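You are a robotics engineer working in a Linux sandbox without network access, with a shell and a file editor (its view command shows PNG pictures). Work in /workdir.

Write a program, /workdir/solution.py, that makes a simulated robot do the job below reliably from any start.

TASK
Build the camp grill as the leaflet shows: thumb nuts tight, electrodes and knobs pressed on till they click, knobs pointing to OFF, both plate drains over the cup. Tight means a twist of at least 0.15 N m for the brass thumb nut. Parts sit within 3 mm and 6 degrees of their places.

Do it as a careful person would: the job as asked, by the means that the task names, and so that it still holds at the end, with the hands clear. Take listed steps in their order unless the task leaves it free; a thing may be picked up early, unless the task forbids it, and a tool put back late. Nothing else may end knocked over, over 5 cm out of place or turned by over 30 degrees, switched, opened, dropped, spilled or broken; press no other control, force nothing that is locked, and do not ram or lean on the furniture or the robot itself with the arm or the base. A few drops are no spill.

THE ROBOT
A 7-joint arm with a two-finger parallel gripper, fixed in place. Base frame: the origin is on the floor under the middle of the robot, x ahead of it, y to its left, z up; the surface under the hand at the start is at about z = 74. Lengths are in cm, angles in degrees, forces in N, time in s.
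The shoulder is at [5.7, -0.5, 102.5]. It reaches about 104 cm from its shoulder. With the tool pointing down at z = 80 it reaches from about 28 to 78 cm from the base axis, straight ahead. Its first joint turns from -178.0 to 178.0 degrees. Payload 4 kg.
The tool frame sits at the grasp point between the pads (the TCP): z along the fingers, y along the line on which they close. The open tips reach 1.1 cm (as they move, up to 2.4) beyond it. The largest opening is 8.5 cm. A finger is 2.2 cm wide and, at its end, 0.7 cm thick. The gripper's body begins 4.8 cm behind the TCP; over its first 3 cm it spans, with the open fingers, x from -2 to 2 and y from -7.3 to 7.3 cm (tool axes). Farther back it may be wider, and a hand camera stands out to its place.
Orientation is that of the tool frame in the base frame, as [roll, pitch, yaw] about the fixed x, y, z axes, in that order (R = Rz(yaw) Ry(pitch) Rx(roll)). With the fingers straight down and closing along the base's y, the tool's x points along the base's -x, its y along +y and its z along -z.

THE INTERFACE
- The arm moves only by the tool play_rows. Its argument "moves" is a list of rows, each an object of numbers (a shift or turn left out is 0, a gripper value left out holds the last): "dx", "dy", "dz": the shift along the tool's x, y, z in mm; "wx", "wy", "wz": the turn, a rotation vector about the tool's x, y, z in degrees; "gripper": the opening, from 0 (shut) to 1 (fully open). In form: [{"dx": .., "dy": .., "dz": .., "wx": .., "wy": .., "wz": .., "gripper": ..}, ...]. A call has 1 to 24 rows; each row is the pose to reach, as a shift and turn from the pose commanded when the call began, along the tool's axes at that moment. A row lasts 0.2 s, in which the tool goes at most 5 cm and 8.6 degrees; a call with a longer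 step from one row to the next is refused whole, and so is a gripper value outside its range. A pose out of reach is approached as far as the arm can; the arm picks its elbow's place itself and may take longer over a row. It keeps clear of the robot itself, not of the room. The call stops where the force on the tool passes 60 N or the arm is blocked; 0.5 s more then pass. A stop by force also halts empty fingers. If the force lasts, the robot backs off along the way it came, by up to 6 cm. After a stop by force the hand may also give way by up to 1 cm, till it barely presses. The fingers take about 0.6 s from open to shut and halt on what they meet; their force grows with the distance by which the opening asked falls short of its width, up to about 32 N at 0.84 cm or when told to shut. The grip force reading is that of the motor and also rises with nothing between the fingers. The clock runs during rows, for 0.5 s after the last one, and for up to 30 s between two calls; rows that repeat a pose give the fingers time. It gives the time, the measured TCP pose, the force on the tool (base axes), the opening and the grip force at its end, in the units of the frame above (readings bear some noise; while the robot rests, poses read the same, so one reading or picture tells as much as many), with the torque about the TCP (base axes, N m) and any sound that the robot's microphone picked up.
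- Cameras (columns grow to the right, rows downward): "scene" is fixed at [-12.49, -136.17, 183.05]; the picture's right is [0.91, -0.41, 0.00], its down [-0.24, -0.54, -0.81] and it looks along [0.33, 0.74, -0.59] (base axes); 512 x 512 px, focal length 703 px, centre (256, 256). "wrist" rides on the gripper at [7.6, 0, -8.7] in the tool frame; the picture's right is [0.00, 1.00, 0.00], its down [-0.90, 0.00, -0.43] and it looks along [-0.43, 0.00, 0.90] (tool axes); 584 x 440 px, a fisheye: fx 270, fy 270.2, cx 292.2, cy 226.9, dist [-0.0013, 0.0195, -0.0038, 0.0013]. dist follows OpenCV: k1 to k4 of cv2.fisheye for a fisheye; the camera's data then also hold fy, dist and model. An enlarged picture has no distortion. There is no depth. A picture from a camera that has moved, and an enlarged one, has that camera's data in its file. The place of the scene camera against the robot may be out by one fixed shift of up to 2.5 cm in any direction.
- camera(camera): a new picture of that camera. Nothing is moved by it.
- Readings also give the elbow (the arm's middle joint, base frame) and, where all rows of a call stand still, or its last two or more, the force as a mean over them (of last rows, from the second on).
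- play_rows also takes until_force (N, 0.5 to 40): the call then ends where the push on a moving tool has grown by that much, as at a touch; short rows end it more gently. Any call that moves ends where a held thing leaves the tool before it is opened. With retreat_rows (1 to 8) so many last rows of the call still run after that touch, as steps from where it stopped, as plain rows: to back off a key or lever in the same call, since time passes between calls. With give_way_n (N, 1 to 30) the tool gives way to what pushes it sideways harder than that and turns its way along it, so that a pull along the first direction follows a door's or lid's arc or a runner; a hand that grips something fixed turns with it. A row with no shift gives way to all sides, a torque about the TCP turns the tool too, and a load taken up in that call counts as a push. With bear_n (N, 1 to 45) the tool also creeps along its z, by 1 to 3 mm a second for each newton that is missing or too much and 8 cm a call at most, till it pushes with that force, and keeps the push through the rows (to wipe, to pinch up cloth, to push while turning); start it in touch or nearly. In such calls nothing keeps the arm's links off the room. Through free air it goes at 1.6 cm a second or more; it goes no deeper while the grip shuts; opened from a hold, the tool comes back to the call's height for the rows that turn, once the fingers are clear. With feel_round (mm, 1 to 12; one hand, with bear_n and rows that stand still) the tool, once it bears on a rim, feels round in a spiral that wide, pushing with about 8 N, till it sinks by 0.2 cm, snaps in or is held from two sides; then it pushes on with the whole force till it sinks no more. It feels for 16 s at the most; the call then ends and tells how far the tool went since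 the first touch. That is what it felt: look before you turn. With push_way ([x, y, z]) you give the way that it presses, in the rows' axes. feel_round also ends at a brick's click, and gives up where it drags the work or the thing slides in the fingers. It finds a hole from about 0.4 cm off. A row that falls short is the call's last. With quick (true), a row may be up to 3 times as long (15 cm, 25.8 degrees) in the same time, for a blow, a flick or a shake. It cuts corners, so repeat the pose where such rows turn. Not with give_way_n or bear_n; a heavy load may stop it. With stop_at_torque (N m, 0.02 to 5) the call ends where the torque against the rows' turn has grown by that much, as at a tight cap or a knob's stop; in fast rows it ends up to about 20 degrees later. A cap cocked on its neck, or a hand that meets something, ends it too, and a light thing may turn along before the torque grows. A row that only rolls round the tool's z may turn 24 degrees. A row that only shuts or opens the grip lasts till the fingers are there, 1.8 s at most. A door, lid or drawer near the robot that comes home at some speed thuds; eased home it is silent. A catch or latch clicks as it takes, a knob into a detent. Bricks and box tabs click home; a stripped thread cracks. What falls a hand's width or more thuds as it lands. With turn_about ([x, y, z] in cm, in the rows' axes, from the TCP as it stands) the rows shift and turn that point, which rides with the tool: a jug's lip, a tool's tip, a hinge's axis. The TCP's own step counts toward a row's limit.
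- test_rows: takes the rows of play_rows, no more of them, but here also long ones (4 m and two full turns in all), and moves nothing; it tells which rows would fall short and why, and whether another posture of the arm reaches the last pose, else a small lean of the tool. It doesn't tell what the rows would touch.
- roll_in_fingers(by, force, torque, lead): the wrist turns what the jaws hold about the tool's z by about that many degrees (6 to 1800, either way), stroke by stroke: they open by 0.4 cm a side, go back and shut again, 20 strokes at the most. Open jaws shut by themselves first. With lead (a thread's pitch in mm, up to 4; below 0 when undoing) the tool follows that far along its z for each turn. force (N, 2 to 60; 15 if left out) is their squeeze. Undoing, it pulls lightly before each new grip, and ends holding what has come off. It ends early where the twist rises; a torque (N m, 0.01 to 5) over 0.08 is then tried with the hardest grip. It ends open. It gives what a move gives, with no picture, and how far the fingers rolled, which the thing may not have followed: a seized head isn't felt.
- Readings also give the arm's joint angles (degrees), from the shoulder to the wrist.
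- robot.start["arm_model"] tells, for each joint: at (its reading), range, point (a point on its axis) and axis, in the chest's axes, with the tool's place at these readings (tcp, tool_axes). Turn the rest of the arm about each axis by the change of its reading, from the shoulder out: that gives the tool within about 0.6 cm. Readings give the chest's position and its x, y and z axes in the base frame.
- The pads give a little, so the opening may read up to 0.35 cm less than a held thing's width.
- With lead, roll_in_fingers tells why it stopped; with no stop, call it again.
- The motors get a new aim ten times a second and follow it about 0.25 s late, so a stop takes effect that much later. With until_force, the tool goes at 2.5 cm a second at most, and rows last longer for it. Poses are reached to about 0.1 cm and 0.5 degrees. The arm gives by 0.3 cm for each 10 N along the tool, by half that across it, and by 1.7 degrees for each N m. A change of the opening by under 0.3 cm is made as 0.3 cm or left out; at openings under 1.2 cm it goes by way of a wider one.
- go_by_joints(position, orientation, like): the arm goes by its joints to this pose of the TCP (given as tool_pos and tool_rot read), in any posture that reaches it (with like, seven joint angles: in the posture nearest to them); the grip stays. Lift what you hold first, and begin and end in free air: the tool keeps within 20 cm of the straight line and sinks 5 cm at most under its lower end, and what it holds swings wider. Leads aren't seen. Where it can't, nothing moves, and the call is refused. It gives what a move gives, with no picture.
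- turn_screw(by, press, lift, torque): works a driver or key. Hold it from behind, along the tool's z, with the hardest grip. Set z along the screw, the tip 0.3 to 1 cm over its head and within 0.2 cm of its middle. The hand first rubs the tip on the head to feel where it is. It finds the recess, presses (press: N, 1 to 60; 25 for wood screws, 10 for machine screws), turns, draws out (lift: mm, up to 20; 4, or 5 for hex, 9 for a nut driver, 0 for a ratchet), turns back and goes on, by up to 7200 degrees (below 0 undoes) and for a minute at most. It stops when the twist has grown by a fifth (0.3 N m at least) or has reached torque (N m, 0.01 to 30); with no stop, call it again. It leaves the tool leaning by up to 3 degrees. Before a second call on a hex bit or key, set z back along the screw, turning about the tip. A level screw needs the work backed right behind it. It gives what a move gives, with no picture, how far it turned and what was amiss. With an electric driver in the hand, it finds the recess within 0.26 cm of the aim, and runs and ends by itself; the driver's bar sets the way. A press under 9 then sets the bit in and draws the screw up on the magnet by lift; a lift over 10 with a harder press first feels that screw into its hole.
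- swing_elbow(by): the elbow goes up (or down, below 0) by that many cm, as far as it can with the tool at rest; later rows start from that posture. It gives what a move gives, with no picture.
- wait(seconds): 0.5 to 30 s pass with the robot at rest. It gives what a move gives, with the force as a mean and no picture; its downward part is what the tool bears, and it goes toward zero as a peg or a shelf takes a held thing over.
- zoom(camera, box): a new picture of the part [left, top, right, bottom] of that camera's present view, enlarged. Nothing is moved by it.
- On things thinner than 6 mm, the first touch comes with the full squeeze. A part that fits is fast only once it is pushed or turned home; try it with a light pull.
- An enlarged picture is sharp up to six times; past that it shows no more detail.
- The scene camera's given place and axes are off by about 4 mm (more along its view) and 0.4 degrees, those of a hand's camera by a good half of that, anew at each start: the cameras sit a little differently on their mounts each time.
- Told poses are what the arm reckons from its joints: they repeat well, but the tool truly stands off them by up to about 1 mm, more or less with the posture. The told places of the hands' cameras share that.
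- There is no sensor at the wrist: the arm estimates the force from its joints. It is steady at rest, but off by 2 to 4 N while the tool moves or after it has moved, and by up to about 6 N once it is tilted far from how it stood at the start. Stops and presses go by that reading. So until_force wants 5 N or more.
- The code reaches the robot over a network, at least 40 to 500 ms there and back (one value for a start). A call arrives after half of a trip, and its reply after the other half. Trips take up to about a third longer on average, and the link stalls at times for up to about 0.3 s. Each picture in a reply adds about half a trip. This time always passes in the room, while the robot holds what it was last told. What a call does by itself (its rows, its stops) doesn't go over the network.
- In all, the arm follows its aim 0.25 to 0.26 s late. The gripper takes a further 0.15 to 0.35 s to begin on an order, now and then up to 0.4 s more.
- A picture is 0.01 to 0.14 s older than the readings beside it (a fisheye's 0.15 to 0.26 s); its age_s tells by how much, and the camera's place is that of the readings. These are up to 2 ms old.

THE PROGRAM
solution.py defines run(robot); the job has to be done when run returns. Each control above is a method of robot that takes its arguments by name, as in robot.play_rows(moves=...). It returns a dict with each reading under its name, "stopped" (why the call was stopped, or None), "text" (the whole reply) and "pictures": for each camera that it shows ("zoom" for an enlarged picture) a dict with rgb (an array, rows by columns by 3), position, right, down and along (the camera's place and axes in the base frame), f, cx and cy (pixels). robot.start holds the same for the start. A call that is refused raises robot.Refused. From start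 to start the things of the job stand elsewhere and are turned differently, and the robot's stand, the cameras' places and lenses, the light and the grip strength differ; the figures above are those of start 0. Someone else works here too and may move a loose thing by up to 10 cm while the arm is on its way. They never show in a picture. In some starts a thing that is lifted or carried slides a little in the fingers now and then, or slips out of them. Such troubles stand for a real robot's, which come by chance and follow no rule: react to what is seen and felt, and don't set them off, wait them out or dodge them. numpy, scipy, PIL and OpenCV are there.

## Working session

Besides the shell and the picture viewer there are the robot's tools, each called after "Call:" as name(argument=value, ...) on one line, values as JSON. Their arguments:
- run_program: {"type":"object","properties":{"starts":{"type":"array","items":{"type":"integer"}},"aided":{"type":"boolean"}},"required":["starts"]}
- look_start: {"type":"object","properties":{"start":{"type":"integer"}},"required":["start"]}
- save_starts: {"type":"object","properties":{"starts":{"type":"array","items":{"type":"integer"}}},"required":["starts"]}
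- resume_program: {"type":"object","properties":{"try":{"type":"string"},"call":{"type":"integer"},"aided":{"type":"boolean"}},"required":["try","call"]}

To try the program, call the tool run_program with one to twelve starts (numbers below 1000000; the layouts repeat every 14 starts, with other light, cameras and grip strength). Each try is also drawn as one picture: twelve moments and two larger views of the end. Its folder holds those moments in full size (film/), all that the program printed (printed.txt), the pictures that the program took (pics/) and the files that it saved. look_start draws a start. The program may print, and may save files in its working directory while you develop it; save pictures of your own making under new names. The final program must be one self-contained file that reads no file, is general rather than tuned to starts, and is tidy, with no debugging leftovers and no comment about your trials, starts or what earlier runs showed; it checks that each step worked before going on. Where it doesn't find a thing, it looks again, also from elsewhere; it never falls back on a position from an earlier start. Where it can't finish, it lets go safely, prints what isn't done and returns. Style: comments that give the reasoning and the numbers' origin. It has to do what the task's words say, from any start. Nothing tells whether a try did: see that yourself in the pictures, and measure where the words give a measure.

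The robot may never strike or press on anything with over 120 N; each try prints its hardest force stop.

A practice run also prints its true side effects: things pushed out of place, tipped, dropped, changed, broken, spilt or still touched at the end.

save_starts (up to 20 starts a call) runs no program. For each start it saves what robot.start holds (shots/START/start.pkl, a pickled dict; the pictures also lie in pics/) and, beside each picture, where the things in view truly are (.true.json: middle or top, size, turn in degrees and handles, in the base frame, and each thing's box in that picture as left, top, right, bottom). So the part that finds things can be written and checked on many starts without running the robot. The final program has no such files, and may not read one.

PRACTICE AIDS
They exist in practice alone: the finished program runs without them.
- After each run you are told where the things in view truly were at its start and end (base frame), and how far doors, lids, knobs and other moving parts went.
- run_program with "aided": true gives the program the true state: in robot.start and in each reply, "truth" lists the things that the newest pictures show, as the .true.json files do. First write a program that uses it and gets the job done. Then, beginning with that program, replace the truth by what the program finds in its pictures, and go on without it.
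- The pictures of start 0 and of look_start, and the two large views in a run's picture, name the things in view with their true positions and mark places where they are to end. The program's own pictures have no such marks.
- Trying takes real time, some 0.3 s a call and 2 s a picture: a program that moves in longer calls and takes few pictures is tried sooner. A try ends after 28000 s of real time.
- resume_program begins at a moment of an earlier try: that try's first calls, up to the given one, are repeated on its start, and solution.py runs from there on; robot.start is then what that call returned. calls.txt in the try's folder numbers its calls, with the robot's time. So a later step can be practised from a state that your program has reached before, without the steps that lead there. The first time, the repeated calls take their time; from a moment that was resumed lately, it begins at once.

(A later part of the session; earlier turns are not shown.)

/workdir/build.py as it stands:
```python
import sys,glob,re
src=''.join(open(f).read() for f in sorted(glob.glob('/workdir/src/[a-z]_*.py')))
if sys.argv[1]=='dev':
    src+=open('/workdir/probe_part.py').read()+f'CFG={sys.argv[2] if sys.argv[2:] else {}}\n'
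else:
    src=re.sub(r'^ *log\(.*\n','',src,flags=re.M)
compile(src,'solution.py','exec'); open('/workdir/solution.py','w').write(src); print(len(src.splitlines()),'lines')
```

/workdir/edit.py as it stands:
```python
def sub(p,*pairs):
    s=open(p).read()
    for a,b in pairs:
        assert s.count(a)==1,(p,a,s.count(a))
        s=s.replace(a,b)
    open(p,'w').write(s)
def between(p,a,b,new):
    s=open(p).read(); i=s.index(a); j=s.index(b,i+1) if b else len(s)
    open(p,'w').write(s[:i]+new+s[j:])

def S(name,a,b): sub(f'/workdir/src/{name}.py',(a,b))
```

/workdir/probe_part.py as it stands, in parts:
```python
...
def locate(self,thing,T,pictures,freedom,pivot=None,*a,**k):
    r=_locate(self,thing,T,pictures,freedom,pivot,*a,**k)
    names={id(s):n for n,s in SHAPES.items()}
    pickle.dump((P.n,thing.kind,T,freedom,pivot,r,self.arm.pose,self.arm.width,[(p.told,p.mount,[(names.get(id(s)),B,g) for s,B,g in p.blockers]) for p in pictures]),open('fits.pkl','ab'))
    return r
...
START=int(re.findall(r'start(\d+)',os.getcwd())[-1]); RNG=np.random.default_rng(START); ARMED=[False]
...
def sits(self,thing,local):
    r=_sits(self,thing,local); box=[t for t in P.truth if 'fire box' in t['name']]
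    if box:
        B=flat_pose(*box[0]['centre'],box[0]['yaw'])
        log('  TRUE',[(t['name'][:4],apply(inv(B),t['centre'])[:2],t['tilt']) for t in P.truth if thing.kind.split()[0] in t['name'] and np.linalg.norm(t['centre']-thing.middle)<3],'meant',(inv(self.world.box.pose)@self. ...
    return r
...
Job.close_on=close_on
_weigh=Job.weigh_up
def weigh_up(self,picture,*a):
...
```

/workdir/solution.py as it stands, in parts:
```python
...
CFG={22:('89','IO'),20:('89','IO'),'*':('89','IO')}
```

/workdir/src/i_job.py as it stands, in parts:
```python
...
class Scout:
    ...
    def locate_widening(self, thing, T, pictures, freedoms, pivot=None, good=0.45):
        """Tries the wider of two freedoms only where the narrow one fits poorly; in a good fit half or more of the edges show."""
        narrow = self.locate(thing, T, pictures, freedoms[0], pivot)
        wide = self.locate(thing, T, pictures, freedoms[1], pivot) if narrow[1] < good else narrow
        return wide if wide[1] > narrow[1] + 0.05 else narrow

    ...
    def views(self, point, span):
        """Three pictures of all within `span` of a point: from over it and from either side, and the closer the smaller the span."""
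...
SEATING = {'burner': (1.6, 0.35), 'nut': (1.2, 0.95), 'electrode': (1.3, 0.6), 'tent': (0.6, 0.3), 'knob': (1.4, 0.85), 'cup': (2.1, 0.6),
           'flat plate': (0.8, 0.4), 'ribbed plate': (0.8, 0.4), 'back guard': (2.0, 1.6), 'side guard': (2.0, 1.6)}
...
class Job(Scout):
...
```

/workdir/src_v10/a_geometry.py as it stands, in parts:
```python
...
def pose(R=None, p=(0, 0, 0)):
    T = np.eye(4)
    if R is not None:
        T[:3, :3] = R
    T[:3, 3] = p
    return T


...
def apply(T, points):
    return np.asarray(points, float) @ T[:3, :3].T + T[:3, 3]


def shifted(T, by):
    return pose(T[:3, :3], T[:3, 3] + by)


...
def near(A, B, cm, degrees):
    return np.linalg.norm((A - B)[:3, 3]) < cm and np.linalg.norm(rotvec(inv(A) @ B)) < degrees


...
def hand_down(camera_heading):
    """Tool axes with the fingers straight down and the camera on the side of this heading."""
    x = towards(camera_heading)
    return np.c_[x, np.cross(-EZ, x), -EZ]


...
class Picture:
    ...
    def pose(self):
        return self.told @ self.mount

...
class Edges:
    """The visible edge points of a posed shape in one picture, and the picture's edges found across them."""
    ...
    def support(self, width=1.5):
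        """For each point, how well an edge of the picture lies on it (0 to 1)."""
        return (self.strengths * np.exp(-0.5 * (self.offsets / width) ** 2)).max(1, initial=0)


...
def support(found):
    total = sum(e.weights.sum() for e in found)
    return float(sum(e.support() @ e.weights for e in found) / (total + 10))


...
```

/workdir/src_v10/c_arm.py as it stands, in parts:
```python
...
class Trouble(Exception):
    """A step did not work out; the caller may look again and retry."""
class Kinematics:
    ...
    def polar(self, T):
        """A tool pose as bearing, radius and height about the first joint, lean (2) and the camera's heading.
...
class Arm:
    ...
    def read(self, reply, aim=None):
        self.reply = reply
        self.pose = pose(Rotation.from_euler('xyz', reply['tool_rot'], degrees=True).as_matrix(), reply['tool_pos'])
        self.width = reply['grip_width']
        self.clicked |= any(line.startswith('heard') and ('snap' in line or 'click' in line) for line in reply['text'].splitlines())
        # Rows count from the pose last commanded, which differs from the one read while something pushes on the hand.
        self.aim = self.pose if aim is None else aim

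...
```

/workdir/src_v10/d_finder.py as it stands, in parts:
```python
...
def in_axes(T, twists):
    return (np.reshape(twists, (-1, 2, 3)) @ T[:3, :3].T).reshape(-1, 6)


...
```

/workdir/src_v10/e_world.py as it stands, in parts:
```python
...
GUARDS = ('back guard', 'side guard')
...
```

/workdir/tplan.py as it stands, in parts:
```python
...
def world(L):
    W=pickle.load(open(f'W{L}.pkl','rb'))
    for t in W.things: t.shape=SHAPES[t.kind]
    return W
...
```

View /workdir/runs/052_start20/s0114_close.jpg

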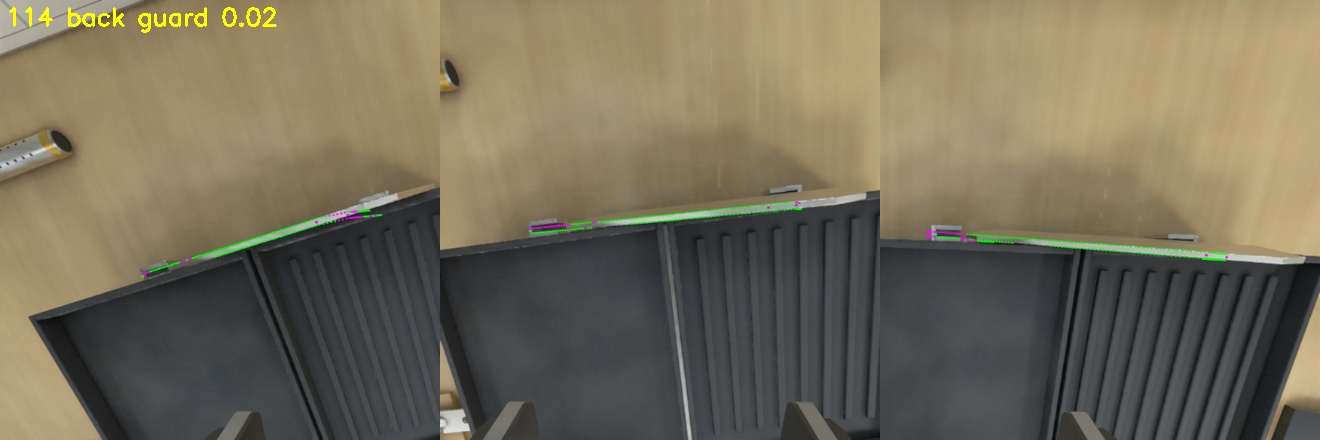

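```bash
cd /workdir && cat > e11.py <<'E'
from edit import *
S('i_job',"""        # Long edges fit anywhere along their length, so a long thing is also tried further on either way, in steps that a fit can bridge.
        way = T[:3, np.ptp(thing.shape.corners, axis=0).argmax()] * (1, 1, 0)
        slid = [self.locate(thing, shifted(T, by * way), pictures, freedom) for by in (-3.6, -2.4, -1.2, 1.2, 2.4, 3.6) if thing.shape.radius > 4]
        T, shown = max([(T, shown)] + [x for x in slid if x[1] > shown + 0.04], key=lambda x: x[1])
""","""        T, shown = self.locate_along(thing, (T, shown), pictures, freedom)
""")
S('i_job',"""    def pictures_of(self, thing):
""",'''    def locate_along(self, thing, found, pictures, freedom, pivot=None):
        """Long edges fit anywhere along their length, so a fit of a long thing is also tried further on, in steps that it can bridge."""
        way = found[0][:3, np.ptp(thing.shape.corners, axis=0).argmax()]
        starts = [shifted(found[0], by * way) for by in (-3.6, -2.4, -1.2, 1.2, 2.4, 3.6) if thing.shape.radius > 4]
        slid = max((self.locate(thing, T, pictures, freedom, pivot) for T in starts), key=lambda x: x[1], default=found)
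        return slid if slid[1] > found[1] + 0.05 else found

    def pictures_of(self, thing):
''')
S('i_job',"""        spreads = [0.2, 0.04, deeper + 0.1 * lean, *twist], [0.6, 0.08, 0.4, *3 * twist]
        T, shown = self.locate_widening(thing, arm.pose @ self.in_hand, [picture], [in_axes(arm.pose, np.diag(x)) for x in spreads],
                                        apply(arm.pose, pinch), 0.75 if thing.kind in GUARDS else 0.45)
""","""        freedoms = [in_axes(arm.pose, np.diag(x)) for x in ([0.2, 0.04, deeper + 0.1 * lean, *twist], [0.6, 0.08, 0.4, *3 * twist])]
        guard, pivot = thing.kind in GUARDS, apply(arm.pose, pinch)
        T, shown = self.locate_widening(thing, arm.pose @ self.in_hand, [picture], freedoms, pivot, 0.75 if guard else 0.45)
        if guard:
            T, shown = self.locate_along(thing, (T, shown), [picture], 1.5 * freedoms[0], pivot)
""")
S('i_job',"""        # Edge on, a guard that has tipped over in its own plane looks much the same; from its side, a true fit shows 0.6 of its edges.
        if shown < 0.22 or thing.kind in GUARDS and support([Edges(thing.shape, T, pictures[-1], 0)]) < 0.38:
            raise Trouble(f'the {thing.kind} has not stayed in its place')
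        # The black sheets are seen less exactly; but a guard that misses a clip is 2 cm high at that end, and a plate on its foot 0.8 cm.
        risen = (apply(T, thing.shape.corners) - apply(goal, thing.shape.corners))[:, 2]
        if thing.kind in GUARDS:
            return near(goal, T, 1.1, 7) and abs(risen.mean()) < 0.55
        return near(goal, T, 0.6, 4) and risen.max() < 0.62 if 'plate' in thing.kind else near(goal, T, 0.33, 5)
""","""        # The black sheets are seen less exactly; but a guard that misses a clip is 2 cm high at that end, and a plate on its foot 0.8 cm.
        risen = (apply(T, thing.shape.corners) - apply(goal, thing.shape.corners))[:, 2]
        if thing.kind in GUARDS:
            # One that has tipped over in its own plane looks much the same edge on; from its side, a true fit shows 0.6 of its edges or more.
            if near(goal, T, 1.1, 7) and abs(risen.mean()) < 0.55 and support([Edges(thing.shape, T, pictures[-1], 0)]) > 0.38:
                return True
            thing.pose = self.world.box.pose @ local
        elif shown > 0.22:
            return near(goal, T, 0.6, 4) and risen.max() < 0.62 if 'plate' in thing.kind else near(goal, T, 0.33, 5)
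        raise Trouble(f'the {thing.kind} has not stayed in its place')
""")
S('i_job',"""            if not self.sits(guard, local):
                return False
            end =""","""            self.sits(guard, local)
            end =""")
S('i_job','''    def views(self, point, span):
        """Three pictures of all within `span` of a point: from over it and from either side, and the closer the smaller the span."""
        bearing, reach = self.model.polar(pose(hand_down(0), point))[:2]
        radius, pictures = np.clip(reach - 7, 28, 62), []
        for side in (-1, 0, 1):
''','''    def views(self, point, span, back=0.0):
        """Three pictures of all within `span` of a point: from over it, and from either side and further `back`; the less span, the closer."""
        bearing, reach = self.model.polar(pose(hand_down(0), point))[:2]
        pictures = []
        for side in (-1, 0, 1):
            radius = np.clip(reach - 7 - back * abs(side), 28, 62)
''')
S('i_job',"""        pictures = self.views(thing.middle, thing.shape.radius + span)
""","""        standing = thing.kind in GUARDS and abs(thing.pose[2, 1]) < 0.5  # it may be edge on to three views in a line
        pictures = self.views(thing.middle, thing.shape.radius + span, 7 * standing)
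""")
E
PYTHONPATH=.:$PYTHONPATH python3 e11.py && python3 - <<'E'
s=open('/workdir/probe_part.py').read()
s=s[:s.index("_weigh=Job.weigh_up")]+'''_weigh=Job.weigh_up; PROUD=dict(SEATING)
def weigh_up(self,picture,*a):
    before=self.in_hand; _weigh(self,picture,*a); k=self.held.kind; SEATING[k]=PROUD[k]
    if getattr(self,'blind',0) and 'B' in CFG.get(START,CFG.get('*'))[1]:
        d=(self.in_hand-before)[:3,3]; self.in_hand=shifted(self.in_hand,-d*(1,0,1)); SEATING[k]=(2.0,3.0)
Job.weigh_up=weigh_up
'''
open('/workdir/probe_part.py','w').write(s)
E
python3 build.py dev "{21:('89','IO'),'*':('89','OB')}"
```

```text
2755 lines
```

Call:
run_program(starts=[20,21,23,18], aided=true)

```text
start 20: the program ran to its end; ended at 876 s after 407 calls; force stops 0; side effects: none; picture: runs/053_start20/film.png
truly, at the start (base frame, cm): green fire box middle [48.6, -6.6, 77.7], turned -90.0 degrees; burner tube middle [72.0, 14.6, 74.9], turned 1.0 degrees; heat tent middle [41.4, -28.9, 75.1], turned -90.0 degrees; flat cooking plate middle [58.8, 19.7, 75.3], turned -93.0 degrees; burner tube middle [44.7, 20.0, 75.5], turned 180.0 degrees; heat tent middle [41.2, -35.5, 75.1], turned -90.0 degrees; ribbed cooking plate middle [70.9, -41.3, 75.3], turned -95.0 degrees; side wind guard middle [59.8, 38.4, 78.6], turned -5.0 degrees; side wind guard middle [59.5, 34.9, 78.6], turned -5.0 degrees; back wind guard middle [59.3, 31.4, 78.6], turned -5.0 degrees; drip cup middle [45.4, 44.8, 75.8], turned -128.0 degrees; brass thumb nut middle [58.8, -58.4, 75.0], turned -111.0 degrees; spark electrode middle [43.2, -42.0, 74.6], turned 95.0 degrees; grey gas knob middle [36.0, -42.5, 75.4], turned 76.0 degrees; brass thumb nut middle [55.4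, -34.9, 75.0], turned -167.0 degrees; spark electrode middle [46.4, -54.6, 74.6], turned -79.0 degrees
truly, at the end (base frame, cm): green fire box middle [48.6, -6.6, 77.7], turned -90.0 degrees; burner tube middle [72.0, 14.6, 74.9], turned 1.0 degrees; heat tent middle [41.4, -28.9, 75.1], turned -90.0 degrees; flat cooking plate middle [50.4, 1.1, 82.1], turned -90.0 degrees; burner tube middle [44.7, 20.0, 75.5], turned 180.0 degrees; heat tent middle [41.2, -35.5, 75.1], turned -90.0 degrees; ribbed cooking plate middle [50.5, -14.4, 82.1], turned -89.0 degrees; side wind guard middle [51.1, -22.6, 82.0], turned 0.0 degrees; side wind guard middle [51.0, 9.5, 82.0], turned 0.0 degrees; back wind guard middle [60.7, -6.6, 82.0], turned -90.0 degrees; drip cup middle [45.4, 44.8, 75.8], turned -128.0 degrees; brass thumb nut middle [58.8, -58.4, 75.0], turned -111.0 degrees; spark electrode middle [43.2, -42.0, 74.6], turned 95.0 degrees; grey gas knob middle [36.0, -42.5, 75.4], turned 76.0 degrees; brass thumb nut middle [55.4, -34.9, 75.0], turned -167.0 degrees; spark electrode middle [46.4, -54.6, 74.6], turned -79.0 degrees
[99] TROUBLE the back guard has not stayed in its place t 231.20 z 90.71 F (-1.0
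[221] TROUBLE the side guard does not go into its place t 487.00 z 90.65 F (-0.3
[353] TROUBLE the side guard does not go into its place t 767.20 z 90.71 F (1.50
calls 407 real 1265 cpu 86

start 21: the program ran to its end; ended at 300 s after 145 calls; force stops 0; side effects: none; picture: runs/053_start21/film.png
truly, at the start (base frame, cm): green fire box middle [48.2, 1.7, 77.7], turned -94.0 degrees; burner tube middle [31.3, 12.1, 74.9], turned -178.0 degrees; heat tent middle [36.9, -21.5, 75.1], turned -79.0 degrees; flat cooking plate middle [56.4, 29.4, 75.3], turned -96.0 degrees; burner tube middle [36.1, 51.4, 74.9], turned -116.0 degrees; heat tent middle [34.7, -33.2, 75.1], turned 172.0 degrees; ribbed cooking plate middle [56.1, -25.5, 75.3], turned -91.0 degrees; side wind guard middle [52.5, 48.2, 78.6], turned 0.0 degrees; side wind guard middle [52.5, 44.7, 78.6], turned 0.0 degrees; back wind guard middle [52.5, 41.2, 78.6], turned 0.0 degrees; drip cup middle [36.2, 39.2, 75.8], turned -45.0 degrees; brass thumb nut middle [61.4, -54.0, 75.0], turned -100.0 degrees; spark electrode middle [45.0, -49.1, 74.6], turned 99.0 degrees; grey gas knob middle [37.3, -44.4, 75.4], turned 82.0 degrees; brass thumb nut middle [40.8, -31.0, 75.0], turned 167.0 degrees; spark electrode middle [58.5, -49.5, 74.6], turned 140.0 degrees
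truly, at the end (base frame, cm): green fire box middle [48.2, 1.7, 77.7], turned -94.0 degrees; burner tube middle [31.3, 12.1, 74.9], turned -178.0 degrees; heat tent middle [36.9, -21.5, 75.1], turned -79.0 degrees; flat cooking plate middle [50.5, 9.3, 82.1], turned -94.0 degrees; burner tube middle [36.1, 51.4, 74.9], turned -116.0 degrees; heat tent middle [34.7, -33.2, 75.1], turned 172.0 degrees; ribbed cooking plate middle [49.6, -6.0, 82.1], turned -94.0 degrees; side wind guard middle [49.7, -14.5, 82.0], turned -4.0 degrees; side wind guard middle [51.8, 17.4, 82.0], turned -4.0 degrees; back wind guard middle [60.3, 0.9, 82.0], turned 86.0 degrees; drip cup middle [36.2, 39.2, 75.8], turned -45.0 degrees; brass thumb nut middle [61.4, -54.0, 75.0], turned -100.0 degrees; spark electrode middle [45.0, -49.1, 74.6], turned 99.0 degrees; grey gas knob middle [37.3, -44.4, 75.4], turned 82.0 degrees; brass thumb nut middle [40.8, -31.0, 75.0], turned 167.0 degrees; spark electrode middle [58.5, -49.5, 74.6], turned 140.0 degrees
calls 145 real 435 cpu 42

start 23: the program ran to its end; ended at 586 s after 261 calls; force stops 0; side effects: none; picture: runs/053_start23/film.png
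truly, at the start (base frame, cm): green fire box middle [51.6, 3.4, 77.7], turned -90.0 degrees; burner tube middle [41.6, 33.2, 75.5], turned 155.0 degrees; heat tent middle [40.2, -18.4, 75.1], turned -89.0 degrees; flat cooking plate middle [64.0, 29.8, 75.3], turned -87.0 degrees; burner tube middle [46.1, 31.0, 75.5], turned 155.0 degrees; heat tent middle [39.9, -28.8, 75.1], turned -148.0 degrees; ribbed cooking plate middle [58.0, -25.2, 75.3], turned -88.0 degrees; side wind guard middle [56.1, 58.1, 78.6], turned 14.0 degrees; side wind guard middle [56.9, 54.7, 78.6], turned 14.0 degrees; back wind guard middle [57.8, 51.4, 78.6], turned 14.0 degrees; drip cup middle [38.5, 56.0, 75.8], turned 136.0 degrees; brass thumb nut middle [59.4, -43.8, 75.0], turned -77.0 degrees; spark electrode middle [73.6, -8.9, 74.6], turned -173.0 degrees; grey gas knob middle [41.3, -45.6, 75.4], turned -25.0 degrees; brass thumb nut middle [70.8, -15.9, 75.0], turned 67.0 degrees; spark electrode middle [34.4, -5.8, 74.6], turned 28.0 degrees
truly, at the end (base frame, cm): green fire box middle [51.6, 3.4, 77.7], turned -90.0 degrees; burner tube middle [41.7, 32.9, 75.5], turned 154.0 degrees; heat tent middle [40.2, -18.4, 75.1], turned -89.0 degrees; flat cooking plate middle [53.4, 11.1, 82.1], turned -90.0 degrees; burner tube middle [46.2, 30.7, 75.5], turned 154.0 degrees; heat tent middle [39.9, -28.8, 75.1], turned -148.0 degrees; ribbed cooking plate middle [53.5, -4.3, 82.1], turned -90.0 degrees; side wind guard middle [55.9, 59.3, 78.6], turned 5.0 degrees; side wind guard middle [56.2, 55.9, 78.6], turned 5.0 degrees; back wind guard middle [63.6, 3.7, 83.0], turned -90.0 degrees; drip cup middle [38.5, 56.0, 75.8], turned 136.0 degrees; brass thumb nut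 middle [59.4, -43.8, 75.0], turned -77.0 degrees; spark electrode middle [73.6, -8.9, 74.6], turned -173.0 degrees; grey gas knob middle [41.3, -45.6, 75.4], turned -25.0 degrees; brass thumb nut middle [70.8, -15.9, 75.0], turned 67.0 degrees; spark electrode middle [34.4, -5.8, 74.6], turned 28.0 degrees
[59] TROUBLE it slipped out of the fingers t 132.30 z 85.51 F (-0.80 -2.10 2.10)
[108] TROUBLE it slipped out of the fingers t 241.50 z 87.25 F (0.60 -2.30 2.40)
[206] TROUBLE the back guard has not stayed in its place t 480.60 z 92.05 F (0.1
[232] TROUBLE the back guard has not stayed in its place t 530.10 z 91.47 F (0.2
[258] TROUBLE the back guard has not stayed in its place t 578.90 z 91.47 F (0.6
GAVE UP wind guards in their clips the back guard has not stayed in its place
calls 261 real 870 cpu 143

start 18: the program ran to its end; ended at 1099 s after 527 calls; force stops 0; side effects: none; picture: runs/053_start18/film.png
truly, at the start (base frame, cm): green fire box middle [43.0, 15.0, 77.7], turned -90.0 degrees; burner tube middle [29.0, 40.8, 75.5], turned 177.0 degrees; heat tent middle [45.1, -14.4, 75.1], turned -148.0 degrees; flat cooking plate middle [52.7, 44.5, 75.3], turned -94.0 degrees; burner tube middle [34.0, 40.5, 75.5], turned 177.0 degrees; heat tent middle [31.3, -15.1, 75.1], turned 117.0 degrees; ribbed cooking plate middle [69.2, -30.1, 75.3], turned 127.0 degrees; side wind guard middle [43.6, 63.6, 78.6], turned 7.0 degrees; side wind guard middle [44.0, 60.1, 78.6], turned 7.0 degrees; back wind guard middle [44.5, 56.6, 78.6], turned 7.0 degrees; drip cup middle [42.3, 71.1, 75.8], turned 158.0 degrees; brass thumb nut middle [32.5, -32.2, 75.0], turned -133.0 degrees; spark electrode middle [36.3, -5.7, 74.6],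 turned 97.0 degrees; grey gas knob middle [29.4, -25.4, 75.4], turned 29.0 degrees; brass thumb nut middle [53.0, -11.4, 75.0], turned -14.0 degrees; spark electrode middle [57.0, -4.8, 74.6], turned 129.0 degrees
truly, at the end (base frame, cm): green fire box middle [43.0, 15.0, 77.7], turned -90.0 degrees; burner tube middle [29.0, 40.8, 75.5], turned 177.0 degrees; heat tent middle [45.1, -14.4, 75.1], turned -148.0 degrees; flat cooking plate middle [44.8, 22.8, 82.1], turned -90.0 degrees; burner tube middle [34.0, 40.5, 75.5], turned 177.0 degrees; heat tent middle [31.3, -15.1, 75.1], turned 117.0 degrees; ribbed cooking plate middle [45.0, 7.3, 82.1], turned -90.0 degrees; side wind guard middle [45.5, -1.2, 82.0], turned -180.0 degrees; side wind guard middle [45.5, 31.2, 82.0], turned 0.0 degrees; back wind guard middle [55.1, 15.0, 82.0], turned 90.0 degrees; drip cup middle [42.3, 71.1, 75.8], turned 158.0 degrees; brass thumb nut middle [32.5, -32.2, 75.0], turned -133.0 degrees; spark electrode middle [36.3, -5.7, 74.6], turned 97.0 degrees; grey gas knob middle [29.4, -25.4, 75.4], turned 29.0 degrees; brass thumb nut middle [53.0, -11.4, 75.0], turned -14.0 degrees; spark electrode middle [57.0, -4.8, 74.6], turned 129.0 degrees
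[174] TROUBLE the back guard does not go into its place t 395.80 z 90.54 F (0.40
[321] TROUBLE the side guard does not go into its place t 679.50 z 90.67 F (2.00
[476] TROUBLE the side guard does not go into its place t 986.80 z 90.74 F (0.50
calls 527 real 1600 cpu 105
```

```bash
cd /workdir; sed -n '/== wind/,$p' runs/053_start23/log.txt | cut -c1-170 | tail -70
```

```text
[116] wide back guard (59.29 44.16) 0.85 (59.06 45.54 74.23)
[116] wide back guard (59.29 44.16) 0.85 (59.06 45.54 74.23)
[116] wide back guard (59.29 44.16) 0.85 (59.06 45.54 74.23)
[116] wide back guard (59.29 44.16) 0.41 (62.27 46.06 74.25)
[116] wide back guard (59.29 44.16) 0.16 (58.75 53.57 74.85)
[116] wide back guard (59.29 44.16) 0.13 (59.23 37.53 73.83)
[116] wide back guard (59.29 44.16) 0.00 (58.70 53.41 73.31)
[116] wide back guard (59.29 44.16) 0.00 (60.53 53.70 73.26)
[122]   truth (((59.00 45.50 74.10) 90)) cpu 3.89
[122] examine back guard 1.17 (59.06 45.55 74.19) (0.01 0.00 -0.04) tilt 89.99
[128]   truth (((59.00 45.50 74.10) 90)) cpu 3.78
[128] examine back guard 1.16 (59.03 45.53 74.19) (-0.03 -0.02 0.01) tilt 90.41
[132] drawn 8.53 (41.47 70.54 75.43 0.00 0.00 57.75) (3.47 -14.10 0.00) (0.00 0.00 80.75) got (3.62 -14.32 -0.05) (-0.44 -0.34 80.60) t 294.30 z 75.39 F (-0.50 -4.90 6.80
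[140]   truth (((63.60 32.30 74.10) 90)) cpu 3.70
[140] examine back guard 1.20 (63.57 32.33 74.13) (-0.18 0.01 -0.02) tilt 89.99
[140] stand rack (-0.14 -0.04) 1.23 0.63
[140] stand cradle (-0.02 -0.02) -0.21 0.63
[144] drawn 8.53 (29.89 65.03 75.43 0.00 0.00 -33.44) (-16.57 11.53 0.00) (0.00 0.00 83.53) got (-16.37 11.58 -0.06) (0.06 -0.79 83.70) t 330.90 z 75.36 F (3.30 -0.40 6.7
[151]   truth (((47.00 45.30 74.10) 90)) cpu 3.70
[151] examine back guard 1.10 (47.06 45.39 74.16) (0.75 0.18 0.08) tilt 90.38
[151] stand rack (-0.88 0.81) -8.66 0.48
[151] stand cradle (-0.03 -0.09) -0.19 0.63
[157] drawn 8.53 (47.42 60.10 75.43 0.00 0.00 -157.17) (-9.72 -2.41 0.00) (0.00 0.00 69.73) got (-9.53 -2.23 -0.04) (-0.05 -0.23 69.60) t 370.50 z 75.37 F (3.20 -2.10 7.0
[164]   truth (((36.40 43.10 74.10) 90)) cpu 3.89
[164] examine back guard 0.84 (36.42 43.08 74.19) (0.28 0.32 0.07) tilt 89.73
[164] stand rack (-0.28 0.17) 2.82 0.39
[164] stand cradle (0.07 -0.42) -0.57 0.64
[169] drawn 8.53 (53.49 52.48 75.43 0.00 0.00 -102.03) (-2.52 -4.77 0.00) (0.00 0.00 38.52) got (-2.54 -4.70 -0.06) (0.27 -0.15 38.20) t 406.90 z 75.36 F (-0.20 -2.50 8.7
[176]   truth (((33.70 38.50 74.10) 90)) cpu 3.84
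[176] examine back guard 0.92 (33.76 38.48 74.18) (0.21 0.79 0.05) tilt 89.93
[176] stand cradle (0.03 0.01) 0.02 0.61
[176] take fallen back guard Grasp 0.30 (59.57 45.30 74.18 -83.79 -32.82 21.19) -> (1.94 57.70 86.67 14.99 -0.52 88.02) tilt 0.00
[179] down 0.00 (-0.00 0.01 -0.02)
[180] width 0.27 27.50
[187] in hand (0.16 0.01 0.01) (-0.01 0.16 0.07) 0.84 0.00
[187] sight (-0.01 0.04 0.02) 0.02 0.65
[188] aim (0 0) (0.01 0.01 4.29) (0.06 0.01 -0.35)
[191] landed 2.06 (0.01 -0.08) t 457.40 z 88.73 F (0.10 -4.00 2.50) Tz -0.12 w 0.27  S
[194] in hand (0.04 0.00 -0.00) (-0.01 0.38 0.06) 0.84 0.00
[194] sight (-0.01 0.06 0.04) -0.02 0.68
[195] aim (0 0) (-0.01 -0.02 4.30) (0.04 0.11 0.13)
[200] landed 1.38 (0.06 -0.08) t 472.80 z 88.06 F (-1.30 -2.40 3.50) Tz 0.09 w 0.27  S
[206] sight (-0.04 -0.03 -0.01) -0.05 0.64
[206] check back guard (0.73 -0.10 0.69) (-0.72 -4.39 -0.11) 0.72 0.38
[206] TROUBLE the back guard has not stayed in its place t 480.60 z 92.05 F (0.10 -2.20 1.70) Tz -0.01 w 8.50  
[214]   truth (((63.60 3.80 83.00) 7)) cpu 4.12
[214] examine back guard 0.63 (63.73 3.81 83.02) (0.07 0.42 1.00) tilt 7.05
[214] take fallen back guard Grasp 0.30 (4.25 57.98 87.50 0.00 0.00 85.52) -> (3.37 57.76 86.47 0.00 0.00 86.59) tilt 0.00
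[217] down -0.01 (0.07 -0.04 -0.01)
[218] width 0.27 26.80
[223] in hand (-0.79 0.00 0.00) (0.02 0.10 0.21) 0.76 0.00
[223] sight (-0.05 -0.01 -0.03) -0.01 0.68
[224] aim (0 0) (-0.02 0.02 4.31) (-0.10 -0.08 -0.23)
[226] landed 1.07 (-0.01 -0.09) t 522.60 z 87.51 F (0.00 -2.60 2.10) Tz 0.07 w 0.27  S
[232] sight (-0.03 -0.07 -0.16) 0.00 0.72
[232] check back guard (0.57 -0.07 0.78) (-0.63 -4.13 -0.19) 0.65 0.41
[232] TROUBLE the back guard has not stayed in its place t 530.10 z 91.47 F (0.20 -1.80 1.10) Tz 0.03 w 8.50  
[240]   truth (((63.60 3.70 83.00) 7)) cpu 4.26
[240] examine back guard 0.59 (63.70 3.67 83.03) (0.04 0.28 1.00) tilt 7.08
[240] take fallen back guard Grasp 0.30 (4.12 57.94 87.50 0.00 0.00 85.65) -> (3.37 57.76 86.47 0.00 0.00 86.59) tilt 0.00
[243] down -0.02 (-0.03 -0.00 -0.02)
[244] width 0.27 27.20
[249] in hand (-0.81 0.00 -0.00) (0.01 0.03 0.23) 0.77 0.00
[249] sight (-0.03 -0.03 -0.01) -0.06 0.69
[250] aim (0 0) (-0.01 -0.04 4.37) (-0.07 -0.19 -0.20)
[252] landed 1.03 (0.01 -0.03) t 571.90 z 87.48 F (0.00 -1.60 2.40) Tz 0.23 w 0.27  S
[258] sight (-0.05 -0.09 -0.13) 0.03 0.73
[258] check back guard (0.62 -0.09 0.79) (-0.30 -4.20 -0.28) 0.64 0.43
[258] TROUBLE the back guard has not stayed in its place t 578.90 z 91.47 F (0.60 -1.60 0.00) Tz 0.00 w 8.46  
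[258] GAVE UP wind guards in their clips the back guard has not stayed in its place
```

```bash
cd /workdir; diff src_v10/i_job.py src/i_job.py; wc -l src/*.py; cat build.py | head -60
```

```text
101a102,108
>     def locate_along(self, thing, found, pictures, freedom, pivot=None):
>         """Long edges fit anywhere along their length, so a fit of a long thing is also tried further on, in steps that it can bridge."""
>         way = found[0][:3, np.ptp(thing.shape.corners, axis=0).argmax()]
>         starts = [shifted(found[0], by * way) for by in (-3.6, -2.4, -1.2, 1.2, 2.4, 3.6) if thing.shape.radius > 4]
>         slid = max((self.locate(thing, T, pictures, freedom, pivot) for T in starts), key=lambda x: x[1], default=found)
>         return slid if slid[1] > found[1] + 0.05 else found
> 
166,167c173,174
<     def views(self, point, span):
<         """Three pictures of all within `span` of a point: from over it and from either side, and the closer the smaller the span."""
---
>     def views(self, point, span, back=0.0):
>         """Three pictures of all within `span` of a point: from over it, and from either side and further `back`; the less span, the closer."""
169c176
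<         radius, pictures = np.clip(reach - 7, 28, 62), []
---
>         pictures = []
170a178
>             radius = np.clip(reach - 7 - back * abs(side), 28, 62)
180c188,189
<         pictures = self.views(thing.middle, thing.shape.radius + span)
---
>         standing = thing.kind in GUARDS and abs(thing.pose[2, 1]) < 0.5  # it may be edge on to three views in a line
>         pictures = self.views(thing.middle, thing.shape.radius + span, 7 * standing)
260a270
>         T, shown = self.locate_along(thing, (T, shown), pictures, freedom)
430,432c440,444
<         spreads = [0.2, 0.04, deeper + 0.1 * lean, *twist], [0.6, 0.08, 0.4, *3 * twist]
<         T, shown = self.locate_widening(thing, arm.pose @ self.in_hand, [picture], [in_axes(arm.pose, np.diag(x)) for x in spreads],
<                                         apply(arm.pose, pinch), 0.75 if thing.kind in GUARDS else 0.45)
---
>         freedoms = [in_axes(arm.pose, np.diag(x)) for x in ([0.2, 0.04, deeper + 0.1 * lean, *twist], [0.6, 0.08, 0.4, *3 * twist])]
>         guard, pivot = thing.kind in GUARDS, apply(arm.pose, pinch)
>         T, shown = self.locate_widening(thing, arm.pose @ self.in_hand, [picture], freedoms, pivot, 0.75 if guard else 0.45)
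>         if guard:
>             T, shown = self.locate_along(thing, (T, shown), [picture], 1.5 * freedoms[0], pivot)
557,559c569
<         log('check', thing.kind, (inv(goal) @ T)[:3, 3], rotvec(inv(goal) @ T), shown)
<         if shown < 0.22:
<             raise Trouble(f'the {thing.kind} has not stayed in its place')
---
>         log('check', thing.kind, (inv(goal) @ T)[:3, 3], rotvec(inv(goal) @ T), shown, support([Edges(thing.shape, T, pictures[-1], 0)]))
563,564c573,579
<             return near(goal, T, 1.1, 7) and abs(risen.mean()) < 0.55
<         return near(goal, T, 0.6, 4) and risen.max() < 0.62 if 'plate' in thing.kind else near(goal, T, 0.33, 5)
---
>             # One that has tipped over in its own plane looks much the same edge on; from its side, a true fit shows 0.6 of its edges or more.
>             if near(goal, T, 1.1, 7) and abs(risen.mean()) < 0.55 and support([Edges(thing.shape, T, pictures[-1], 0)]) > 0.38:
>                 return True
>             thing.pose = self.world.box.pose @ local
>         elif shown > 0.22:
>             return near(goal, T, 0.6, 4) and risen.max() < 0.62 if 'plate' in thing.kind else near(goal, T, 0.33, 5)
>         raise Trouble(f'the {thing.kind} has not stayed in its place')
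574,575c589
<             if not self.sits(guard, local):
<                 return False
---
>             self.sits(guard, local)
   417 src/a_geometry.py
   158 src/b_shapes.py
   173 src/c_arm.py
   321 src/d_finder.py
   204 src/e_world.py
   196 src/f_plans.py
   190 src/g_search.py
   220 src/h_fallen.py
   727 src/i_job.py
    18 src/z_run.py
  2624 total
import sys,glob,re
src=''.join(open(f).read() for f in sorted(glob.glob('/workdir/src/[a-z]_*.py')))
if sys.argv[1]=='dev':
    src+=open('/workdir/probe_part.py').read()+f'CFG={sys.argv[2] if sys.argv[2:] else {}}\n'
else:
    src=re.sub(r'^ *log\(.*\n','',src,flags=re.M)
compile(src,'solution.py','exec'); open('/workdir/solution.py','w').write(src); print(len(src.splitlines()),'lines')
```

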